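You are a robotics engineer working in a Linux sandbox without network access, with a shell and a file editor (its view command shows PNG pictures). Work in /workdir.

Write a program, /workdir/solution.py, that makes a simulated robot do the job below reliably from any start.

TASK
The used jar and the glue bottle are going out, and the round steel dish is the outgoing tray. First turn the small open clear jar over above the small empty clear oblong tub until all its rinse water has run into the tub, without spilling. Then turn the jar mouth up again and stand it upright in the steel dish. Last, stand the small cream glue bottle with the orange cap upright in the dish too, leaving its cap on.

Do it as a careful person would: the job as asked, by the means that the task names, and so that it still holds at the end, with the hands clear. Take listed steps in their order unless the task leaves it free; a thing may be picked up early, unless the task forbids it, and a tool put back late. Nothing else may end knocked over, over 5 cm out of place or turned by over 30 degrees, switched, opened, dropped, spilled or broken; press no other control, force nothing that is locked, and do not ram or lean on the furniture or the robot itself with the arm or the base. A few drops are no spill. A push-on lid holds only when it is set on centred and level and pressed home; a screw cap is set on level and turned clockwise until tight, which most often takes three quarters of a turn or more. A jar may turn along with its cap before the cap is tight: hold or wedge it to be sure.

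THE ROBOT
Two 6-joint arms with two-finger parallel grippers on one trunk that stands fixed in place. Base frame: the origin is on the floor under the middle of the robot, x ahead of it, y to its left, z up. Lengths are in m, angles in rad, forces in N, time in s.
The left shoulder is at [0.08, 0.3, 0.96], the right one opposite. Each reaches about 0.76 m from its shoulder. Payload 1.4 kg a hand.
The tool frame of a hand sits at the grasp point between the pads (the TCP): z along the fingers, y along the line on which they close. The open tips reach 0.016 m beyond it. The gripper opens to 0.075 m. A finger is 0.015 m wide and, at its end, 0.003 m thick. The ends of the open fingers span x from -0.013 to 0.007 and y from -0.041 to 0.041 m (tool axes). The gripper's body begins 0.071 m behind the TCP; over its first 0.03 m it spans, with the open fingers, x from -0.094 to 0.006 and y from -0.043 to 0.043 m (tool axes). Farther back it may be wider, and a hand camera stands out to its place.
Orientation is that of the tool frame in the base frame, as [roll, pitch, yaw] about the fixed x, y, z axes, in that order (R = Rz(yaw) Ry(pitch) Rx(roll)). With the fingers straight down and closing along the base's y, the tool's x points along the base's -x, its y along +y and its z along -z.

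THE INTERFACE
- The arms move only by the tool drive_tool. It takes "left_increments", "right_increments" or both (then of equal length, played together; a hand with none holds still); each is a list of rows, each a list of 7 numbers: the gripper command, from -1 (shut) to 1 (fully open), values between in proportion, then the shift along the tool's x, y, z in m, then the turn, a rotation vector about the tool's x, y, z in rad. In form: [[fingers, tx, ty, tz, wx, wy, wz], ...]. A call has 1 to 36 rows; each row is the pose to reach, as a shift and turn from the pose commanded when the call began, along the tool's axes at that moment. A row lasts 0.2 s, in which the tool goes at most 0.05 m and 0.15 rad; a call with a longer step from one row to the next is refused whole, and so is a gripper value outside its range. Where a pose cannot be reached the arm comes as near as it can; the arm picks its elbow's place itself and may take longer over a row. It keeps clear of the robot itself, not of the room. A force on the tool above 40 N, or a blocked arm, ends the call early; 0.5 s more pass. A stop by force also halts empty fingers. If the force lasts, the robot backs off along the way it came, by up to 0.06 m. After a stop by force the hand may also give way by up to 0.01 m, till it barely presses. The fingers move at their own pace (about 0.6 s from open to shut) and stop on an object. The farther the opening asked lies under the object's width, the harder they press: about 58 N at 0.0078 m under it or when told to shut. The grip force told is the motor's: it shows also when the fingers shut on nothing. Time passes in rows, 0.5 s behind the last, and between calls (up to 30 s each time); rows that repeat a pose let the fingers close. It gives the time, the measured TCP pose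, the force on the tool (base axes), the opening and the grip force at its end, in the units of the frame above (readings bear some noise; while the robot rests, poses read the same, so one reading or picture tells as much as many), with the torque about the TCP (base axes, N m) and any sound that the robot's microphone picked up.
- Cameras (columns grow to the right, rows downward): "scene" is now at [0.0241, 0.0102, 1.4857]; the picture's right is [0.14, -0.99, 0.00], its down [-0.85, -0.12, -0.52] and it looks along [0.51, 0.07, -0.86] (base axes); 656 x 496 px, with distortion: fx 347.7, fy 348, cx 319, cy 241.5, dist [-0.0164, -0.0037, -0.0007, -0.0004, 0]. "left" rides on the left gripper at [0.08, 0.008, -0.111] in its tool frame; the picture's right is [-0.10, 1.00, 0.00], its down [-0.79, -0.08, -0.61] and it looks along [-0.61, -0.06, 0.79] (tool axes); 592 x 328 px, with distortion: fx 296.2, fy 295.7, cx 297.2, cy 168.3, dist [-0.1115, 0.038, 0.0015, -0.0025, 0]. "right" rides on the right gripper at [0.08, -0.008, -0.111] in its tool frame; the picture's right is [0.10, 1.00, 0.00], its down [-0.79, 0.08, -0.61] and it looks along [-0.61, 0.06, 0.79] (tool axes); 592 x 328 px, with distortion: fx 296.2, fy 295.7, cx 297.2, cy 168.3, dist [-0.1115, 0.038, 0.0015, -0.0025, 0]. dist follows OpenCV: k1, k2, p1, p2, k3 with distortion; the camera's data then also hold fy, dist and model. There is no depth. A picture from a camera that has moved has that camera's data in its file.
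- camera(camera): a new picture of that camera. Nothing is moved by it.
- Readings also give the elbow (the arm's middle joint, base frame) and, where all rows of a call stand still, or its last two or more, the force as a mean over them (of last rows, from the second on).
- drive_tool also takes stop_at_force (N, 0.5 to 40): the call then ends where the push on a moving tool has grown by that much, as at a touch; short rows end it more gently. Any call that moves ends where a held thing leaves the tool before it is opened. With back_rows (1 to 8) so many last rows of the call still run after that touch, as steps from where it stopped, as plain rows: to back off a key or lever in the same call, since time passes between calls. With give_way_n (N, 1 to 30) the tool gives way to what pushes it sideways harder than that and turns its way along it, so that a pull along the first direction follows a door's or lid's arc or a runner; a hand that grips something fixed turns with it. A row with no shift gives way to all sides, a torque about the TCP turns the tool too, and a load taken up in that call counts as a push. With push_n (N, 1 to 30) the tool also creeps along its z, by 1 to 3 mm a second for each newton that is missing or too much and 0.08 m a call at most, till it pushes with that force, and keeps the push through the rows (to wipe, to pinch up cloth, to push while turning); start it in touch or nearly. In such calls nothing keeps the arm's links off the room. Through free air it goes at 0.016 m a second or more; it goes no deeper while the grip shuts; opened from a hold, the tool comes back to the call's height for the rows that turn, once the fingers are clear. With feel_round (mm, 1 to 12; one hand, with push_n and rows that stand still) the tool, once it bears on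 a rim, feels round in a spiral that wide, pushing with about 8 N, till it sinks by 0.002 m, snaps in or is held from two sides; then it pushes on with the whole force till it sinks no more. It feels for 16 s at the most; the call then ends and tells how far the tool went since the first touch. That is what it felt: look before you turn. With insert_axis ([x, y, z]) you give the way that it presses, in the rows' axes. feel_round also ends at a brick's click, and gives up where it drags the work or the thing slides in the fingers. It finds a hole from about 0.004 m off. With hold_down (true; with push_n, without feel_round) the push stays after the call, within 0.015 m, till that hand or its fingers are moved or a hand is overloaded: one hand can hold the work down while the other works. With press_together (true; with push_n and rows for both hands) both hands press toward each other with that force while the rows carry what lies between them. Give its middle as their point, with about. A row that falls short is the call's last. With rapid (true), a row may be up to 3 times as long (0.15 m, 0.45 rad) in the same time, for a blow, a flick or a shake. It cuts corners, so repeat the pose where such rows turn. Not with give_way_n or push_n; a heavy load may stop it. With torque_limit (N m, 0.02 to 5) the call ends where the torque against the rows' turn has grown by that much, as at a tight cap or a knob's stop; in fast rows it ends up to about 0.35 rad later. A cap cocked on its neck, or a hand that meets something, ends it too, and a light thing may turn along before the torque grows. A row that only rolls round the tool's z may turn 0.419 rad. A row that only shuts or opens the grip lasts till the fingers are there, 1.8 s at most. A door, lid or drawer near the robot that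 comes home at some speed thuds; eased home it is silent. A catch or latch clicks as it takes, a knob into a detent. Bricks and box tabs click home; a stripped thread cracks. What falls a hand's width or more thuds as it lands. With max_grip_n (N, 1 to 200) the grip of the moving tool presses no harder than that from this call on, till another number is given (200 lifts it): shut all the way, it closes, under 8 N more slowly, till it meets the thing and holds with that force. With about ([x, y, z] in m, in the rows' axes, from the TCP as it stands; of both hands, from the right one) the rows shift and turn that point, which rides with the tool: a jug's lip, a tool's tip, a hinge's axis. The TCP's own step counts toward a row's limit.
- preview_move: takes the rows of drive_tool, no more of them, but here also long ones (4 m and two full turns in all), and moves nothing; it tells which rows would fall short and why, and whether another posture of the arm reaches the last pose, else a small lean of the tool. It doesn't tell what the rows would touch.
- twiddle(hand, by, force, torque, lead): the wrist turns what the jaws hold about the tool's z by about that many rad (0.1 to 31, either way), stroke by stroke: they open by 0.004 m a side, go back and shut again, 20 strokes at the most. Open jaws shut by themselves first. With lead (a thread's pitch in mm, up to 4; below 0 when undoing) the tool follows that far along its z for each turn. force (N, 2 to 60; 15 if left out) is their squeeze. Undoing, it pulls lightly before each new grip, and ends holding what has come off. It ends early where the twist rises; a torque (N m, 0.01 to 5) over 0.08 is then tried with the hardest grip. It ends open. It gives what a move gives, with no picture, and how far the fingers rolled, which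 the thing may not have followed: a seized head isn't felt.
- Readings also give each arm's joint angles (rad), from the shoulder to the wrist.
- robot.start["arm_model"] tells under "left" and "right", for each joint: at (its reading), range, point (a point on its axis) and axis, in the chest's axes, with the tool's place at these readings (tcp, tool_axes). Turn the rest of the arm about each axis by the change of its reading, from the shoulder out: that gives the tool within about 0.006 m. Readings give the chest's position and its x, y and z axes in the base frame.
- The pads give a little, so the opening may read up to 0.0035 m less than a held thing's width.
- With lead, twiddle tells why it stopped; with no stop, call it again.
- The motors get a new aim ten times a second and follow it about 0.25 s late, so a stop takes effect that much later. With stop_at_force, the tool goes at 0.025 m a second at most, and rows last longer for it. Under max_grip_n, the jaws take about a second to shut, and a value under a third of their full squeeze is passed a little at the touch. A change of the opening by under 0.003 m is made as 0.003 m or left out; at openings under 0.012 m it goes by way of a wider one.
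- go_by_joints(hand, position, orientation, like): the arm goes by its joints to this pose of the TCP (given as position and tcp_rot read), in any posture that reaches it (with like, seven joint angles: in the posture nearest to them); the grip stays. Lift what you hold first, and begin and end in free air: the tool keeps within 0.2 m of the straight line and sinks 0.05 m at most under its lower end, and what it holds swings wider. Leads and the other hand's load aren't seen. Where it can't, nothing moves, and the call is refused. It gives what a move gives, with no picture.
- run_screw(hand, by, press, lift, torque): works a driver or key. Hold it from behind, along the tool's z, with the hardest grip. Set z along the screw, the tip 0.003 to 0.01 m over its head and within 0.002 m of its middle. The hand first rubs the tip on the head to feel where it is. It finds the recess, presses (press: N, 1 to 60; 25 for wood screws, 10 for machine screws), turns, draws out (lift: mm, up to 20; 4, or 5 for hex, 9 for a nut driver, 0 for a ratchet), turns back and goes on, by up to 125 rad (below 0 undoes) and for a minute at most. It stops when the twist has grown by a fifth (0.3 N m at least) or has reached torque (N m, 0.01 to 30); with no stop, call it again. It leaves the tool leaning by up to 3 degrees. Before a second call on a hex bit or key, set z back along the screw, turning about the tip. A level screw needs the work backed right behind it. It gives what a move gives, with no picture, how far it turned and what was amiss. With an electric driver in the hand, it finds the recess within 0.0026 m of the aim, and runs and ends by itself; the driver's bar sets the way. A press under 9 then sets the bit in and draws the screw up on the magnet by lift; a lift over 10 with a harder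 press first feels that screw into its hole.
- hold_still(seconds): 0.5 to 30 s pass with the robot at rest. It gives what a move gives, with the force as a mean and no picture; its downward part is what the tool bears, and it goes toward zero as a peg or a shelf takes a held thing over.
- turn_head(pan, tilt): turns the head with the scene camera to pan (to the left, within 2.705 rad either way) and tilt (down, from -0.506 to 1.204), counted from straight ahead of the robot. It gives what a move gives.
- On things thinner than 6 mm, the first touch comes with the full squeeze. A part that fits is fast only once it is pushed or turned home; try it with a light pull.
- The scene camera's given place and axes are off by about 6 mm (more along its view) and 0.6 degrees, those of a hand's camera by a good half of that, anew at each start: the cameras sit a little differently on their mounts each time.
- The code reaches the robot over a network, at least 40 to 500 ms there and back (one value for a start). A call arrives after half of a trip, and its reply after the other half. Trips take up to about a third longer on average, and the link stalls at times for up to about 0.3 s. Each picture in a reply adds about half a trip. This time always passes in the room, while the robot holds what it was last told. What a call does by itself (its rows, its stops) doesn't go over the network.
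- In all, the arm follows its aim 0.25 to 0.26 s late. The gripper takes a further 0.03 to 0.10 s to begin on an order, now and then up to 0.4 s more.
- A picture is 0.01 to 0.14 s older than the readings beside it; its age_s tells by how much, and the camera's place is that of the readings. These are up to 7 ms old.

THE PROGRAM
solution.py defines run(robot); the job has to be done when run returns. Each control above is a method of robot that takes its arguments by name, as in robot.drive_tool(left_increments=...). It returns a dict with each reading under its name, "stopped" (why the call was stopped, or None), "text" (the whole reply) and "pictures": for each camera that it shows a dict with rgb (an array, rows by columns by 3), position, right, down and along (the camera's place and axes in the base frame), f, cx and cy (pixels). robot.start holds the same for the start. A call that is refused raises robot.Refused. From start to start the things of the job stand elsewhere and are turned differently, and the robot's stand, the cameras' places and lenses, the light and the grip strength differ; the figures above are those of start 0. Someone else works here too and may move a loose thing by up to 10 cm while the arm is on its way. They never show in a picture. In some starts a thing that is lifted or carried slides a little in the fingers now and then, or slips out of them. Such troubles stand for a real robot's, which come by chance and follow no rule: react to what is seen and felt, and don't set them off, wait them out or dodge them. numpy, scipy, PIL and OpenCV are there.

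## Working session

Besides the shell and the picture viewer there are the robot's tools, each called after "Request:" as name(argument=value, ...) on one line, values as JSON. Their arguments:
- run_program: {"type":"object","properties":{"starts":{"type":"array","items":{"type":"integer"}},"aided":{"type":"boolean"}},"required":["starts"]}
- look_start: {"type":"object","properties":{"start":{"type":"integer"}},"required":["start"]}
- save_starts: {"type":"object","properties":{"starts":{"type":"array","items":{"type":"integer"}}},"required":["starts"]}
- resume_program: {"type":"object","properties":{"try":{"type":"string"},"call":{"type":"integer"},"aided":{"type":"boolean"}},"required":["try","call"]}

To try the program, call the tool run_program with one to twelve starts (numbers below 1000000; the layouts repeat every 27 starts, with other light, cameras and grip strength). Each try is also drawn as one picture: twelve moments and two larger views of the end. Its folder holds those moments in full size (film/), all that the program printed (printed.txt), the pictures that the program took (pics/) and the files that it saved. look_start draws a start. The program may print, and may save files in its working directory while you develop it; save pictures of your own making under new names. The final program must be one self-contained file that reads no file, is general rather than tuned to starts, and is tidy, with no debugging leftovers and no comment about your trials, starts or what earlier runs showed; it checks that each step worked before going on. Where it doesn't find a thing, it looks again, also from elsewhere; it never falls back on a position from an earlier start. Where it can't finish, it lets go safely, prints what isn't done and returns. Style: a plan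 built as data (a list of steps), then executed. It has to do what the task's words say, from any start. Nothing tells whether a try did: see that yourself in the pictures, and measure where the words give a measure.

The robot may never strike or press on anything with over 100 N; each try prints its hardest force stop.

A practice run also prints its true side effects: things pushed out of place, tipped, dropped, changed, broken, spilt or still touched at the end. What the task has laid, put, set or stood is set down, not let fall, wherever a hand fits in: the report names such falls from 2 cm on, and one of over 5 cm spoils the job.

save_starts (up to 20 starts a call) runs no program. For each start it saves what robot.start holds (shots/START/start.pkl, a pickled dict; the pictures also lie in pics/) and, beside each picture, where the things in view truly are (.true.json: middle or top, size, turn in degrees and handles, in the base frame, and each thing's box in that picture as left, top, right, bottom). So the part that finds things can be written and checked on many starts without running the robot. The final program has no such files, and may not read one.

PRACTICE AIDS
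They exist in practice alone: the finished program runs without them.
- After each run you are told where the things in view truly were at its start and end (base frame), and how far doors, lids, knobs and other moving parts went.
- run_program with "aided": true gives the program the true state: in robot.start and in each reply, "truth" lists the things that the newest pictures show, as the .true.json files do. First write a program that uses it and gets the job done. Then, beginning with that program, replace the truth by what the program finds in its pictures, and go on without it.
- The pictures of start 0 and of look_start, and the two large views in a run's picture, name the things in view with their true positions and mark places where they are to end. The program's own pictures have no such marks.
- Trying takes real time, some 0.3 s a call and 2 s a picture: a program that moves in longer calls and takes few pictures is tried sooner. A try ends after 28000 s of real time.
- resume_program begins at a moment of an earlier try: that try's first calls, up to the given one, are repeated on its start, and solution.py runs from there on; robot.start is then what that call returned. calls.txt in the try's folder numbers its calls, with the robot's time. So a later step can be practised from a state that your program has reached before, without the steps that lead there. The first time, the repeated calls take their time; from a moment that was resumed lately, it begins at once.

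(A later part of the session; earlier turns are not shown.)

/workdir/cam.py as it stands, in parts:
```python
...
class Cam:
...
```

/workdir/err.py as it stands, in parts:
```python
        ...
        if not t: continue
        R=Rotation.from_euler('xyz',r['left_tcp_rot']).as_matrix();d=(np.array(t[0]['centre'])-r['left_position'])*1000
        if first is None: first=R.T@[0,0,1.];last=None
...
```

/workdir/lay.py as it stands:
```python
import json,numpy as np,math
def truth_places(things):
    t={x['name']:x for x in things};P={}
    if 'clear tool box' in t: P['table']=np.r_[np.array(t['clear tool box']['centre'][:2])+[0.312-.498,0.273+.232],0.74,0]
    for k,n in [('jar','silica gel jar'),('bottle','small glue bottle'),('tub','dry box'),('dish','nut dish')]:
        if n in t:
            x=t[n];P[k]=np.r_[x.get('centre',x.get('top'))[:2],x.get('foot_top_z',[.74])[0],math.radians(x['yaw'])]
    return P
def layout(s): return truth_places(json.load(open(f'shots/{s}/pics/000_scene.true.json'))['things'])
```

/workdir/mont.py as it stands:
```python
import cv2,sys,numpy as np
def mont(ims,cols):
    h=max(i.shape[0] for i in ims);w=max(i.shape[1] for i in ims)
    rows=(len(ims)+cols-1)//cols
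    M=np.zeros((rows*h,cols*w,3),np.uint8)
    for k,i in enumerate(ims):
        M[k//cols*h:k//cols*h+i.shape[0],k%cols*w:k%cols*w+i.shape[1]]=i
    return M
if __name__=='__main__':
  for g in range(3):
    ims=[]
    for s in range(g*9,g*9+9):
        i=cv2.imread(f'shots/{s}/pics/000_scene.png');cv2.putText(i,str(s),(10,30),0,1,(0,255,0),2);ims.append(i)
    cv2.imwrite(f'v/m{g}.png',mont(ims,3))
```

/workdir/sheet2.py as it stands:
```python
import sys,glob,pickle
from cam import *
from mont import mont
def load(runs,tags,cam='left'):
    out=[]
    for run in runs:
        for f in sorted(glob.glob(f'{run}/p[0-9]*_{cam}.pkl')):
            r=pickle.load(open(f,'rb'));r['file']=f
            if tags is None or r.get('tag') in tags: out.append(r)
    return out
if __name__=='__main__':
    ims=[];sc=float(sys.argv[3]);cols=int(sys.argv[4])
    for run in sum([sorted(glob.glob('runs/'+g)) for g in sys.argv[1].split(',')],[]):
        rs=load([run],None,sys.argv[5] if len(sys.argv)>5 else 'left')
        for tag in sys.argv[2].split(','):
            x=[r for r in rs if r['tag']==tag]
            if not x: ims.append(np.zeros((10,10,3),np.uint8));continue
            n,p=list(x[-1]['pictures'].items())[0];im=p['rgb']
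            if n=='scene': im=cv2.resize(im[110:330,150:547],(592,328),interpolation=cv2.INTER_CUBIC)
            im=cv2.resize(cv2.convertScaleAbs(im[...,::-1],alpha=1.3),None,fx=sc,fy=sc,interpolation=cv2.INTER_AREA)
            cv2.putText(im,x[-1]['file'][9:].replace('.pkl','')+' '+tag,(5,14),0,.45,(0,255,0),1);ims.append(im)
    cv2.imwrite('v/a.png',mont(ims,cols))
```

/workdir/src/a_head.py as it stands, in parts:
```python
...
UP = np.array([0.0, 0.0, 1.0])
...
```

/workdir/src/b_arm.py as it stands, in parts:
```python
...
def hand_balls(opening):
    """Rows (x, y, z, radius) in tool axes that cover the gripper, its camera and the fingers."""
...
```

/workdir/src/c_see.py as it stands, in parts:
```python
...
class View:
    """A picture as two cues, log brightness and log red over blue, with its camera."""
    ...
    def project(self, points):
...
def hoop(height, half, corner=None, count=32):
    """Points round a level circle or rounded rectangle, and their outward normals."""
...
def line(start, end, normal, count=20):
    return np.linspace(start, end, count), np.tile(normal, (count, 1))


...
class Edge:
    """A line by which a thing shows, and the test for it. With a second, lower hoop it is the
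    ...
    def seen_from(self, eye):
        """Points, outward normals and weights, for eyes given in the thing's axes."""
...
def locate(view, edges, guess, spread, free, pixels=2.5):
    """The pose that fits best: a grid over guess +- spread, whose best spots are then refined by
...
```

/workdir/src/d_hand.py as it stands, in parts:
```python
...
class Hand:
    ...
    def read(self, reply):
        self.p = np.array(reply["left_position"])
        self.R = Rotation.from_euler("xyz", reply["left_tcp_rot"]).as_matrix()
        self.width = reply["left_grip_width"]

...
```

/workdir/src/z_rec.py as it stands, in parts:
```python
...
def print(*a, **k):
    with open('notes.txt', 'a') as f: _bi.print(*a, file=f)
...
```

```bash
cd /workdir; cat > ov.py <<'E'
import cv2,numpy as np
def overlay(G,pic,items,box=None,sc=3,gain=1.3,label=''):
    """items: list of (edges,pose,color)"""
    v=G['View'](pic);im=pic['rgb'][...,::-1]
    box=box or (0,0,im.shape[1],im.shape[0]);x0,y0,x1,y1=box
    im=cv2.copyMakeBorder(im,300,300,300,300,0)[y0+300:y1+300,x0+300:x1+300]
    im=cv2.resize(cv2.convertScaleAbs(im,alpha=gain),None,fx=sc,fy=sc,interpolation=cv2.INTER_CUBIC)
    for edges,pose,col in items:
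        R=G['axes_of'](pose);eye=((v.p-pose[:3])@R)[None]
        for e in edges:
            p,n,w=e.seen_from(eye);p=p.reshape(-1,3)[w[0]>0]
            for u in (v.project(pose[:3]+p@R.T)-(x0,y0)+.5)*sc-.5:
                if np.abs(u).max()<1e4: cv2.circle(im,tuple(np.round(u).astype(int).tolist()),1,col,-1)
    cv2.putText(im,label,(4,14),0,.45,(0,255,0),1)
    return im
E
cat > t5.py <<'E'
exec(''.join(open(f'src/{f}.py').read() for f in ['a_head','b_arm','c_see']))
from sheet2 import load,mont
from lay import *
from ov import overlay
import glob
np.set_printoptions(precision=3,suppress=True,linewidth=220)
# radial profile of the dish in hand pictures
ims=[]
for run,tag in [('010_start3','jar left'),('010_start7','jar left'),('010_start6','jar dish 0.045'),('010_start8','jar dish 0.1')]:
    r=load(['runs/'+run],[tag])[-1];pic=r['pictures']['left'];v=View(pic);P=truth_places(r['truth'])
    E=[Edge(sharp,hoop(.042,.074,None,64))]
    pose,s=locate(v,E,np.r_[P['dish'][:2],.74,0,0,0],(.03,.03,.03,0,0,0),(.003,.003,.006,0,.02,.02),3)
    print(run,(pose[:3]-np.r_[P['dish'][:2],.74])*1000,np.degrees(pose[4:]),s)
    u=v.project(pose[:3]+UP*.04).astype(int)
    ims.append(overlay(globals(),pic,[(E,pose,(0,255,0)),([Edge(sharp,hoop(.003,.058,None,40))],pose,(255,0,0)),([Edge(sharp,hoop(.014,.062,None,40))],pose,(0,0,255))],(u[0]-140,u[1]-130,u[0]+140,u[1]+130),3))
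cv2.imwrite('v/a.png',mont(ims,2))
E
python3 t5.py
```

```text
010_start3 [-2.981 -3.715  0.208] [ 1.48 -0.12] 0.44106114067835733
010_start7 [-2.12  -1.697  3.587] [0.973 1.147] 0.3701190263964236
010_start6 [-10.192  -7.017 -31.356] [ 0.438 -0.127] 0.28680939628975466
010_start8 [ -1.211 -11.721  -9.454] [-0.614 -0.995] 0.321956903237151
```

View /workdir/v/a.png

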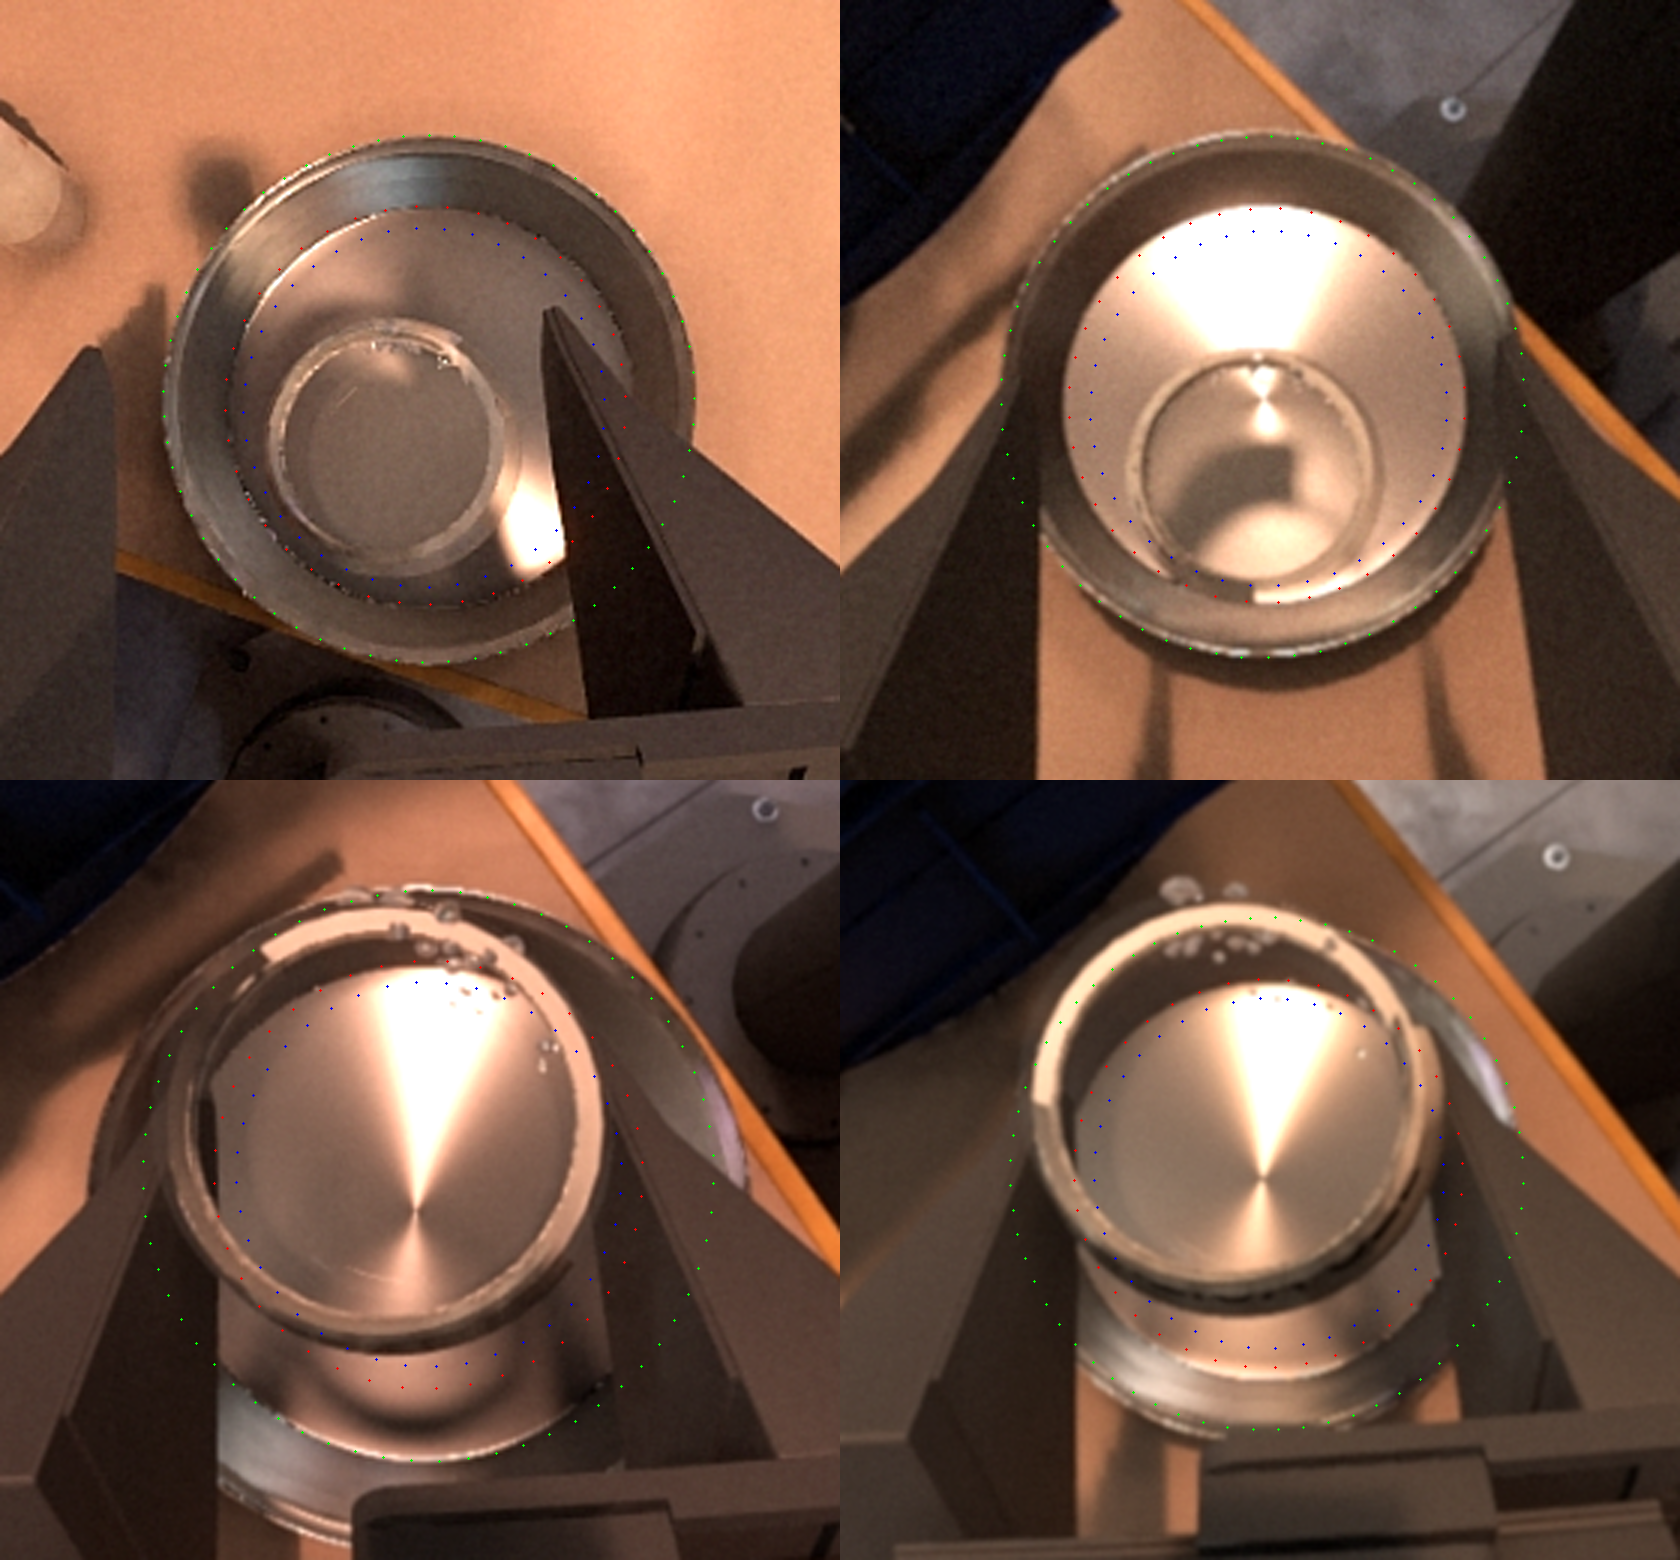

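```bash
cd /workdir; cat > t6.py <<'E'
exec(''.join(open(f'src/{f}.py').read() for f in ['a_head','b_arm','c_see']))
from sheet2 import load,mont
from cam import Cam
import glob
np.set_printoptions(precision=4,suppress=True,linewidth=220)
rows=[];pics=[]
for run in sorted(glob.glob('runs/01[01]_*'))+['runs/009_start1']:
    if run.startswith('runs/011'): continue
    r=load([run],['jar 0'])[0];pic=r['pictures']['left'];g=pic['rgb'].astype(np.float32).mean(2);g=cv2.GaussianBlur(g,(0,0),.7)
    R=Rotation.from_euler('xyz',r['read']['left_tcp_rot']).as_matrix();p=np.array(r['read']['left_position'])
    c=Cam(pic);print(run,R.T@(c.p-p),R.T@c.R[:,2],end=' ')
    r=load([run],['jar 0.1'])[0];pic=r['pictures']['left'];g=pic['rgb'].astype(np.float32).mean(2);g=cv2.GaussianBlur(g,(0,0),.7)
    pics.append(pic)
    # inner edges on row 200, tips
    d=np.gradient(g[195:206].mean(0));a=205+d[205:250].argmax();b=365+d[365:410].argmin();print(a,b,(a+b)/2,b-a)
    rows.append((a+b)/2)
print(np.mean(rows),np.std(rows))
pic=pics[0];r=load(['runs/010_start10'],['jar 0.1'])[0];R=Rotation.from_euler('xyz',r['read']['left_tcp_rot']).as_matrix();p=np.array(r['read']['left_position'])
v=View(pic);im=cv2.resize(cv2.convertScaleAbs(pic['rgb'][...,::-1],alpha=1.8),None,fx=3,fy=3,interpolation=cv2.INTER_CUBIC)
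for b in hand_balls(.075):
    u=v.project(p+R@b[:3]);z=(p+R@b[:3]-v.p)@v.R[:,2]
    if z>.04: cv2.circle(im,tuple(((u+.5)*3).astype(int).tolist()),int(3*296*b[3]/z),(0,255,0),1)
for x in range(0,592,50): cv2.putText(im,str(x),(x*3,12),0,.4,(255,255,0),1);cv2.line(im,(x*3,0),(x*3,20),(255,255,0))
for y in range(0,328,50): cv2.putText(im,str(y),(0,y*3),0,.4,(255,255,0),1);cv2.line(im,(0,y*3),(40,y*3),(255,255,0))
cv2.imwrite('v/a.png',im)
E
python3 t6.py
```

```text
runs/010_start10 [ 0.0798  0.0083 -0.1095] [-0.608  -0.0598  0.7917] 228 378 303.0 150
runs/010_start11 [ 0.0787  0.008  -0.1096] [-0.6092 -0.0597  0.7908] 220 368 294.0 148
runs/010_start12 [ 0.0797  0.0085 -0.11  ] [-0.6091 -0.0593  0.7909] 232 379 305.5 147
runs/010_start2 [ 0.0793  0.0082 -0.1097] [-0.6077 -0.0595  0.7919] 227 379 303.0 152
runs/010_start3 [ 0.0795  0.0082 -0.1098] [-0.6101 -0.0601  0.7901] 223 367 295.0 144
runs/010_start5 [ 0.0794  0.0081 -0.1094] [-0.6098 -0.06    0.7903] 221 373 297.0 152
runs/010_start6 [ 0.0798  0.0081 -0.1094] [-0.6097 -0.0587  0.7905] 233 383 308.0 150
runs/010_start7 [ 0.0794  0.008  -0.1094] [-0.6084 -0.0596  0.7914] 226 384 305.0 158
runs/010_start8 [ 0.0789  0.008  -0.1091] [-0.6093 -0.0587  0.7908] 228 372 300.0 144
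runs/010_start9 [ 0.0793  0.008  -0.1097] [-0.6093 -0.0603  0.7906] 237 383 310.0 146
runs/009_start1 [ 0.0796  0.0083 -0.1095] [-0.6101 -0.0604  0.79  ] 228 389 308.5 161
302.6363636363636 5.248770025144892
```

View /workdir/v/a.png

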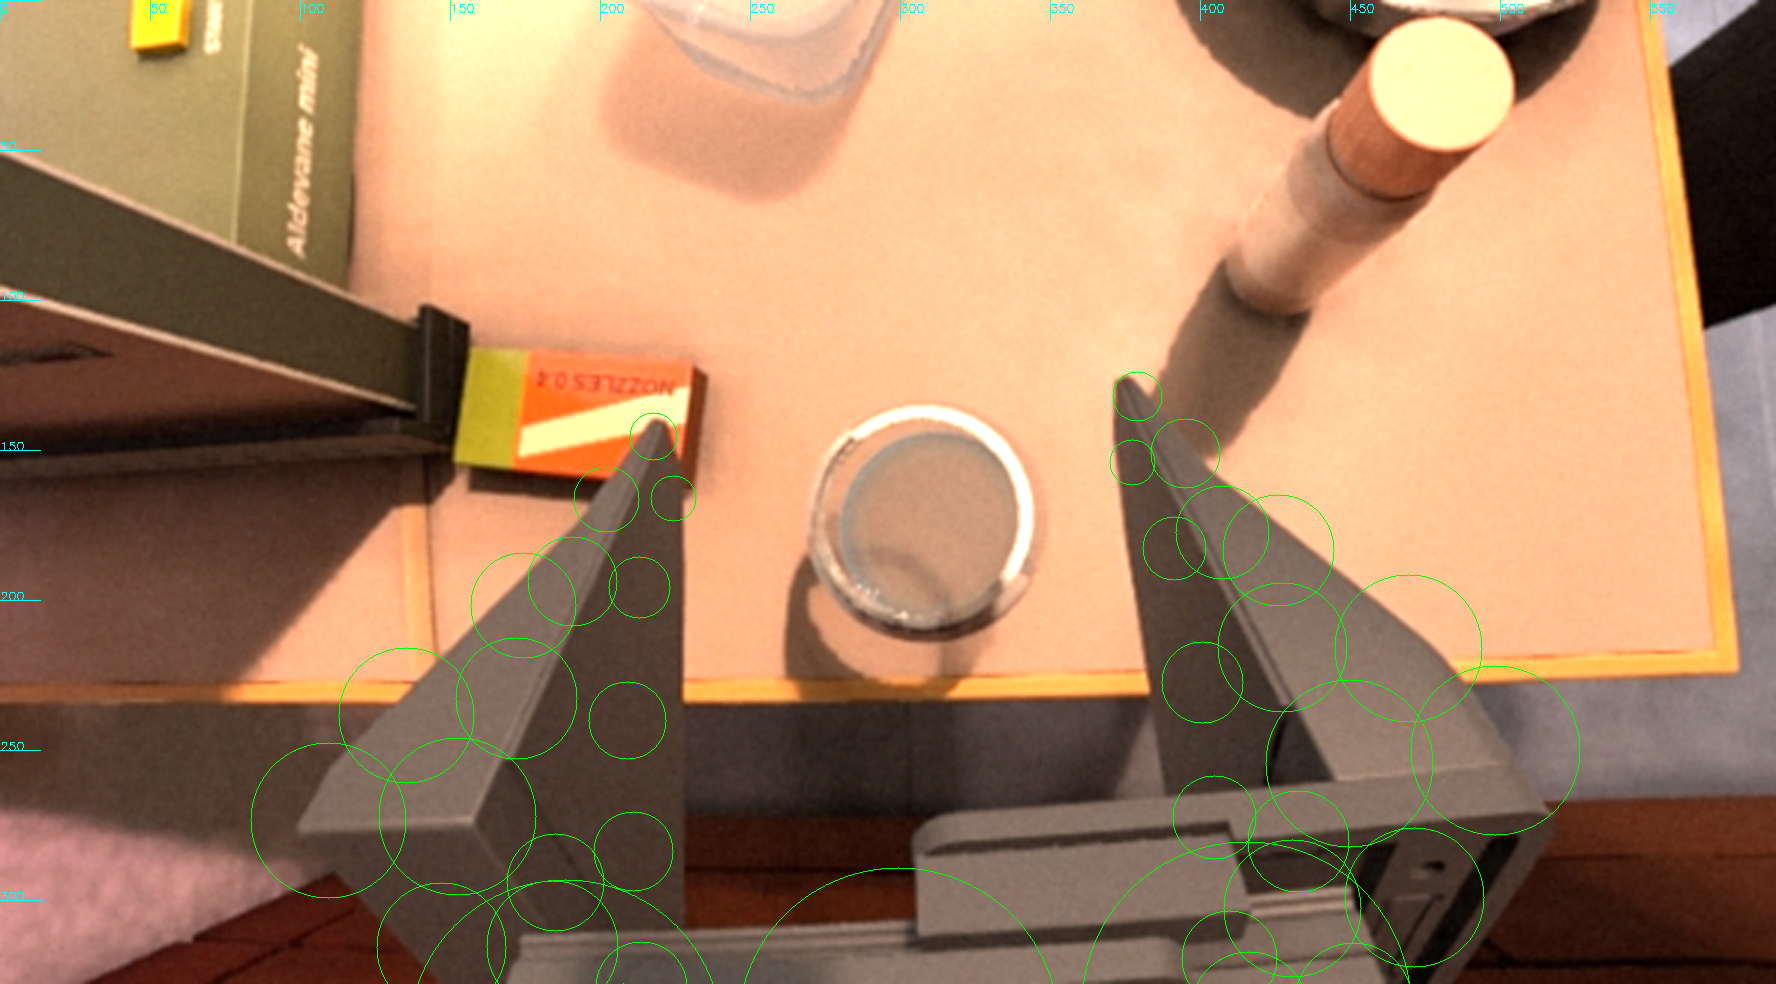

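```bash
cd /workdir && ls && cat build.sh && cat src/a_head.py src/b_arm.py
```

```text
__pycache__
build.sh
cam.py
crop.py
cues.py
cues2.py
drv.py
err.py
grid.py
inhand.py
k1.py
kin.py
lay.py
lg.py
ls_run.py
mont.py
ov.py
pics
probe1.py
probe2.py
probe3.py
runs
sheet.py
sheet2.py
shots
solution.py
src
start0
t1.py
t2.py
t3.py
t4.py
t5.py
t6.py
tab.py
v
#!/bin/bash
cd /workdir/src; out=../solution.py; : > $out
for f in "$@"; do cat $f.py >> $out; done
python3 -m py_compile $out && wc -l $out
"""Empty the rinse jar into the tub, then stand the jar and the glue bottle in the steel dish.

The left arm does the work. The head camera finds the things on the table, the hand camera
measures them again from close by before every grasp, pour and set-down, and each move is
checked against a model of the arm and of what stands on the table.
"""
import math
from dataclasses import dataclass

import cv2
import numpy as np
from scipy.spatial.transform import Rotation

rad = math.radians
UP = np.array([0.0, 0.0, 1.0])

# Sizes of the things, in m.
TABLE_Z = 0.74
JAR_RADIUS, JAR_HEIGHT, NECK_RADIUS = 0.032, 0.088, 0.0235
RING_RADIUS, RING_HEIGHT = 0.027, 0.070          # the white collar under the jar's neck
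BOTTLE_RADIUS, BOTTLE_HEIGHT, CAP_RADIUS = 0.017, 0.113, 0.015
DISH_RADIUS, DISH_HEIGHT, DISH_FLOOR_RADIUS, DISH_FLOOR_Z = 0.074, 0.042, 0.062, 0.754
TUB_HALF, TUB_CORNER, TUB_HEIGHT = (0.081, 0.045), 0.018, 0.061
MAX_OPENING = 0.075


class Trouble(Exception):
    """A step did not work."""


def unit(v):
    return v / np.linalg.norm(v, axis=-1, keepdims=True)


def heading(angle):
    """Level unit vector(s) with this azimuth."""
    return np.stack([np.cos(angle), np.sin(angle), np.zeros_like(angle, float)], -1)


def turn(axis, angle):
    """Rotation matrix (or a stack of them) about base axis 0, 1 or 2."""
    angle = np.asarray(angle, float)
    i, j = (axis + 1) % 3, (axis + 2) % 3
    R = np.zeros(angle.shape + (3, 3))
    R[..., axis, axis] = 1
    R[..., i, i] = R[..., j, j] = np.cos(angle)
    R[..., j, i], R[..., i, j] = np.sin(angle), -np.sin(angle)
    return R


def rotvec(R):
    return Rotation.from_matrix(R).as_rotvec()


def tool_rotation(azimuth, pitch, yaw=0.0, roll=0.0):
    """Tool axes from a level hand, camera below: pitched down, swung right, then rolled."""
    return turn(2, azimuth) @ turn(1, pitch) @ turn(2, -yaw) @ turn(0, -roll) @ turn(1, math.pi / 2)


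# ---------------------------------------------------------------------------- arm and room

class Arm:
    """Closed-form kinematics of the left arm. A posture is (azimuth, upper arm's elevation,
    forearm's elevation, wrist pitch, wrist yaw, roll); all methods take stacks."""

    def __init__(self, start):
        model = start["arm_model"]["left"]
        live = [i for i, (low, high) in enumerate(model["range"]) if low < high]
        at = np.array(model["at"])[live]
        points = np.array(model["point"])[live] + start["chest position"]
        tcp, axes = np.add(model["tcp"], start["chest position"]), np.array(model["tool_axes"]).T
        wrist = points[5] + axes[:, 2] * ((points[4] - points[5]) @ axes[:, 2])
        self.base, self.wrist_in_tool = points[0], axes.T @ (wrist - tcp)
        azimuth = math.atan2(*(points[3] - self.base)[1::-1])
        plane = [(heading(azimuth) @ (p - self.base), p[2]) for p in (*points[1:4], wrist)]
        links = np.diff(plane, axis=0)
        self.shoulder, self.lengths = plane[0], np.linalg.norm(links, axis=1)
        rise = np.arctan2(links[:, 1], links[:, 0])
        now = self.joints(np.array([azimuth, rise[0], rise[1], -rise[2], math.pi / 2 - at[4], at[5]]))
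        self.low, self.high = np.array(model["range"])[live].T - at + now
        self.low[2] = rad(12)   # keep the elbow off its straight position

    @staticmethod
    def joints(q):
        return np.stack([-q[..., 0], -q[..., 1], q[..., 1] - q[..., 2], q[..., 2] + q[..., 3],
                         -q[..., 4], q[..., 5]], -1)

    def slack(self, q):
        """Angle left to the nearest joint limit; below zero if the posture is out of reach."""
        joints = self.joints(q)
        return np.minimum(joints - self.low, self.high - joints).min(-1)

    def posture(self, p, R):
        wrist = p + R @ self.wrist_in_tool
        out = wrist - self.base
        azimuth = np.arctan2(out[..., 1], out[..., 0])
        z = (turn(2, -azimuth) @ R)[..., 2]
        pitch, yaw = np.arctan2(-z[..., 2], z[..., 0]), np.arcsin(np.clip(-z[..., 1], -1, 1))
        rest = np.swapaxes(tool_rotation(azimuth, pitch, yaw), -1, -2) @ R
        upper, fore, hand = self.lengths
        ahead = np.hypot(out[..., 0], out[..., 1]) - hand * np.cos(pitch) - self.shoulder[0]
        above = wrist[..., 2] + hand * np.sin(pitch) - self.shoulder[1]
        bend = np.arccos(np.clip((ahead ** 2 + above ** 2 - upper ** 2 - fore ** 2) / (2 * upper * fore), -1, 1))
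        rise = np.arctan2(above, ahead) + np.arctan2(fore * np.sin(bend), upper + fore * np.cos(bend))
        roll = -np.arctan2(rest[..., 1, 0], rest[..., 0, 0])
        return np.stack(np.broadcast_arrays(azimuth, rise, rise - bend, pitch, yaw, roll), -1)

    def chain(self, q):
        """Elbow, end of the forearm and wrist centre."""
        along = heading(q[..., 0])
        point = self.base * (1, 1, 0) + along * self.shoulder[0] + UP * self.shoulder[1]
        points = []
        for length, rise in zip(self.lengths, (q[..., 1:2], q[..., 2:3], -q[..., 3:4])):
            point = point + length * (along * np.cos(rise) + UP * np.sin(rise))
            points.append(point)
        return points

    def pose(self, q):
        R = tool_rotation(q[..., 0], q[..., 3], q[..., 4], q[..., 5])
        return self.chain(q)[2] - R @ self.wrist_in_tool, R

    def balls(self, q, in_tool):
        """Centres and radii of balls that cover the forearm, the wrist and those given in tool axes."""
        elbow, end, wrist = self.chain(q)
        p, R = self.pose(q)
        back = (turn(2, q[..., 0]) @ turn(1, q[..., 3]))[..., 2]
        arm = [(elbow + end) / 2, (elbow + 3 * end) / 4, end, wrist + 0.03 * back, wrist + 0.065 * back]
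        hand = p[..., None, :] + in_tool[:, :3] @ np.swapaxes(R, -1, -2)
        return np.concatenate([np.stack(arm, -2), hand], -2), np.r_[[0.042] * len(arm), in_tool[:, 3]]


def hand_balls(opening):
    """Rows (x, y, z, radius) in tool axes that cover the gripper, its camera and the fingers."""
    balls = [(-0.044, 0, z, 0.033) for z in (-0.115, -0.14, -0.166)]
    balls += [(x, y, -0.078, 0.014) for x in (-0.082, -0.044, -0.004) for y in (-0.031, 0, 0.031)]
    balls += [(0.08, 0.008, -0.111, 0.02), (0.05, 0.005, -0.113, 0.009), (0.02, 0.003, -0.115, 0.009)]
    finger = [(-0.009, 0.002, 0.012, 0.004), (0.004, 0.002, 0.012, 0.004),
              (-0.013, 0.005, -0.006, 0.005), (0.005, 0.005, -0.006, 0.005),
              (-0.024, 0.006, -0.024, 0.006), (0.005, 0.005, -0.024, 0.006), (0.003, 0.012, -0.026, 0.007),
              (-0.038, 0.006, -0.038, 0.006), (-0.036, 0.016, -0.044, 0.007), (0.003, 0.021, -0.044, 0.008),
              (0.005, 0.006, -0.044, 0.007), (-0.058, 0.008, -0.050, 0.007), (-0.073, 0.008, -0.056, 0.007)]
    finger += [(x, y, -0.059, 0.008) for x in (-0.087, -0.055, -0.025, 0.004) for y in (0.008, 0.023)]
    balls += [(x, side * (opening / 2 + y), z, r) for x, y, z, r in finger for side in (-1, 1)]
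    return np.array(balls)


@dataclass
class Block:
    """An upright prism with rounded corners; with a hole, a round wall."""
    centre: np.ndarray
    half: tuple
    top: float
    yaw: float = 0.0
    corner: float = 0.0
    bottom: float = 0.0
    hole: float = 0.0

    def distance(self, points):
        level = (points[..., :2] - self.centre[:2]) @ turn(2, self.yaw)[:2, :2]
        over = np.abs(level) - self.half + self.corner
        side = np.linalg.norm(np.maximum(over, 0), axis=-1) + np.minimum(over.max(-1), 0) - self.corner
        if self.hole:
            side = np.maximum(side, self.hole - np.linalg.norm(level, axis=-1))
        height = np.maximum(points[..., 2] - self.top, self.bottom - points[..., 2])
        return np.hypot(np.maximum(side, 0), np.maximum(height, 0)) + np.minimum(np.maximum(side, height), 0)


def drum(centre, radius, top, **more):
    return Block(centre, (radius, radius), top, corner=radius, **more)


# What is fixed at this bench, as x range, y range and top, from the table's near left corner.
FIXTURES = {
    "table": ((0.0, 0.86), (-1.5, 0.0), TABLE_Z),
    "wall": ((-1.0, 2.0), (0.235, 1.0), 3.0),
    "nozzle pack": ((0.32, 0.41), (-0.122, -0.068), 0.76),
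    "filament box": ((0.42, 0.70), (-0.13, -0.07), 0.96),
    "printer base": ((0.475, 0.80), (-0.375, -0.125), 0.80),
    "printer frame": ((0.55, 0.80), (-0.375, -0.11), 1.25),
    "tool box": ((0.02, 0.355), (-0.70, -0.382), 0.88),
    "mailer": ((0.07, 0.29), (-0.55, -0.415), 1.05),
}
CHEST = Block(np.zeros(2), (0.16, 0.46), 0.905, bottom=0.85)


def obstacles(places, without=()):
    """Blocks for the bench and for every thing whose place (x, y, foot height, yaw) is known."""
    corner = places["table"]
    blocks = [CHEST]
    for xs, ys, top in FIXTURES.values():
        middle = corner[:3] + turn(2, corner[3]) @ (np.mean(xs), np.mean(ys), 0)
        blocks.append(Block(middle, (np.ptp(xs) / 2, np.ptp(ys) / 2), top, corner[3]))
    for name, place in places.items():
        if name in without:
            continue
        if name == "jar":
            blocks += [drum(place, JAR_RADIUS, place[2] + 0.06), drum(place, RING_RADIUS, place[2] + JAR_HEIGHT)]
        elif name == "bottle":
            blocks.append(drum(place, BOTTLE_RADIUS, place[2] + BOTTLE_HEIGHT))
        elif name == "dish":
            blocks.append(drum(place, DISH_RADIUS, TABLE_Z + DISH_HEIGHT, hole=DISH_RADIUS - 0.006))
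        elif name == "tub":
            blocks.append(Block(place, TUB_HALF, TABLE_Z + TUB_HEIGHT, place[3], TUB_CORNER))
    return blocks


def clearance(arm, q, in_tool, blocks):
    """Smallest gap between the arm in posture(s) q and the blocks."""
    centres, radii = arm.balls(q, in_tool)
    return np.min([(block.distance(centres) - radii).min(-1) for block in blocks], axis=0)
```

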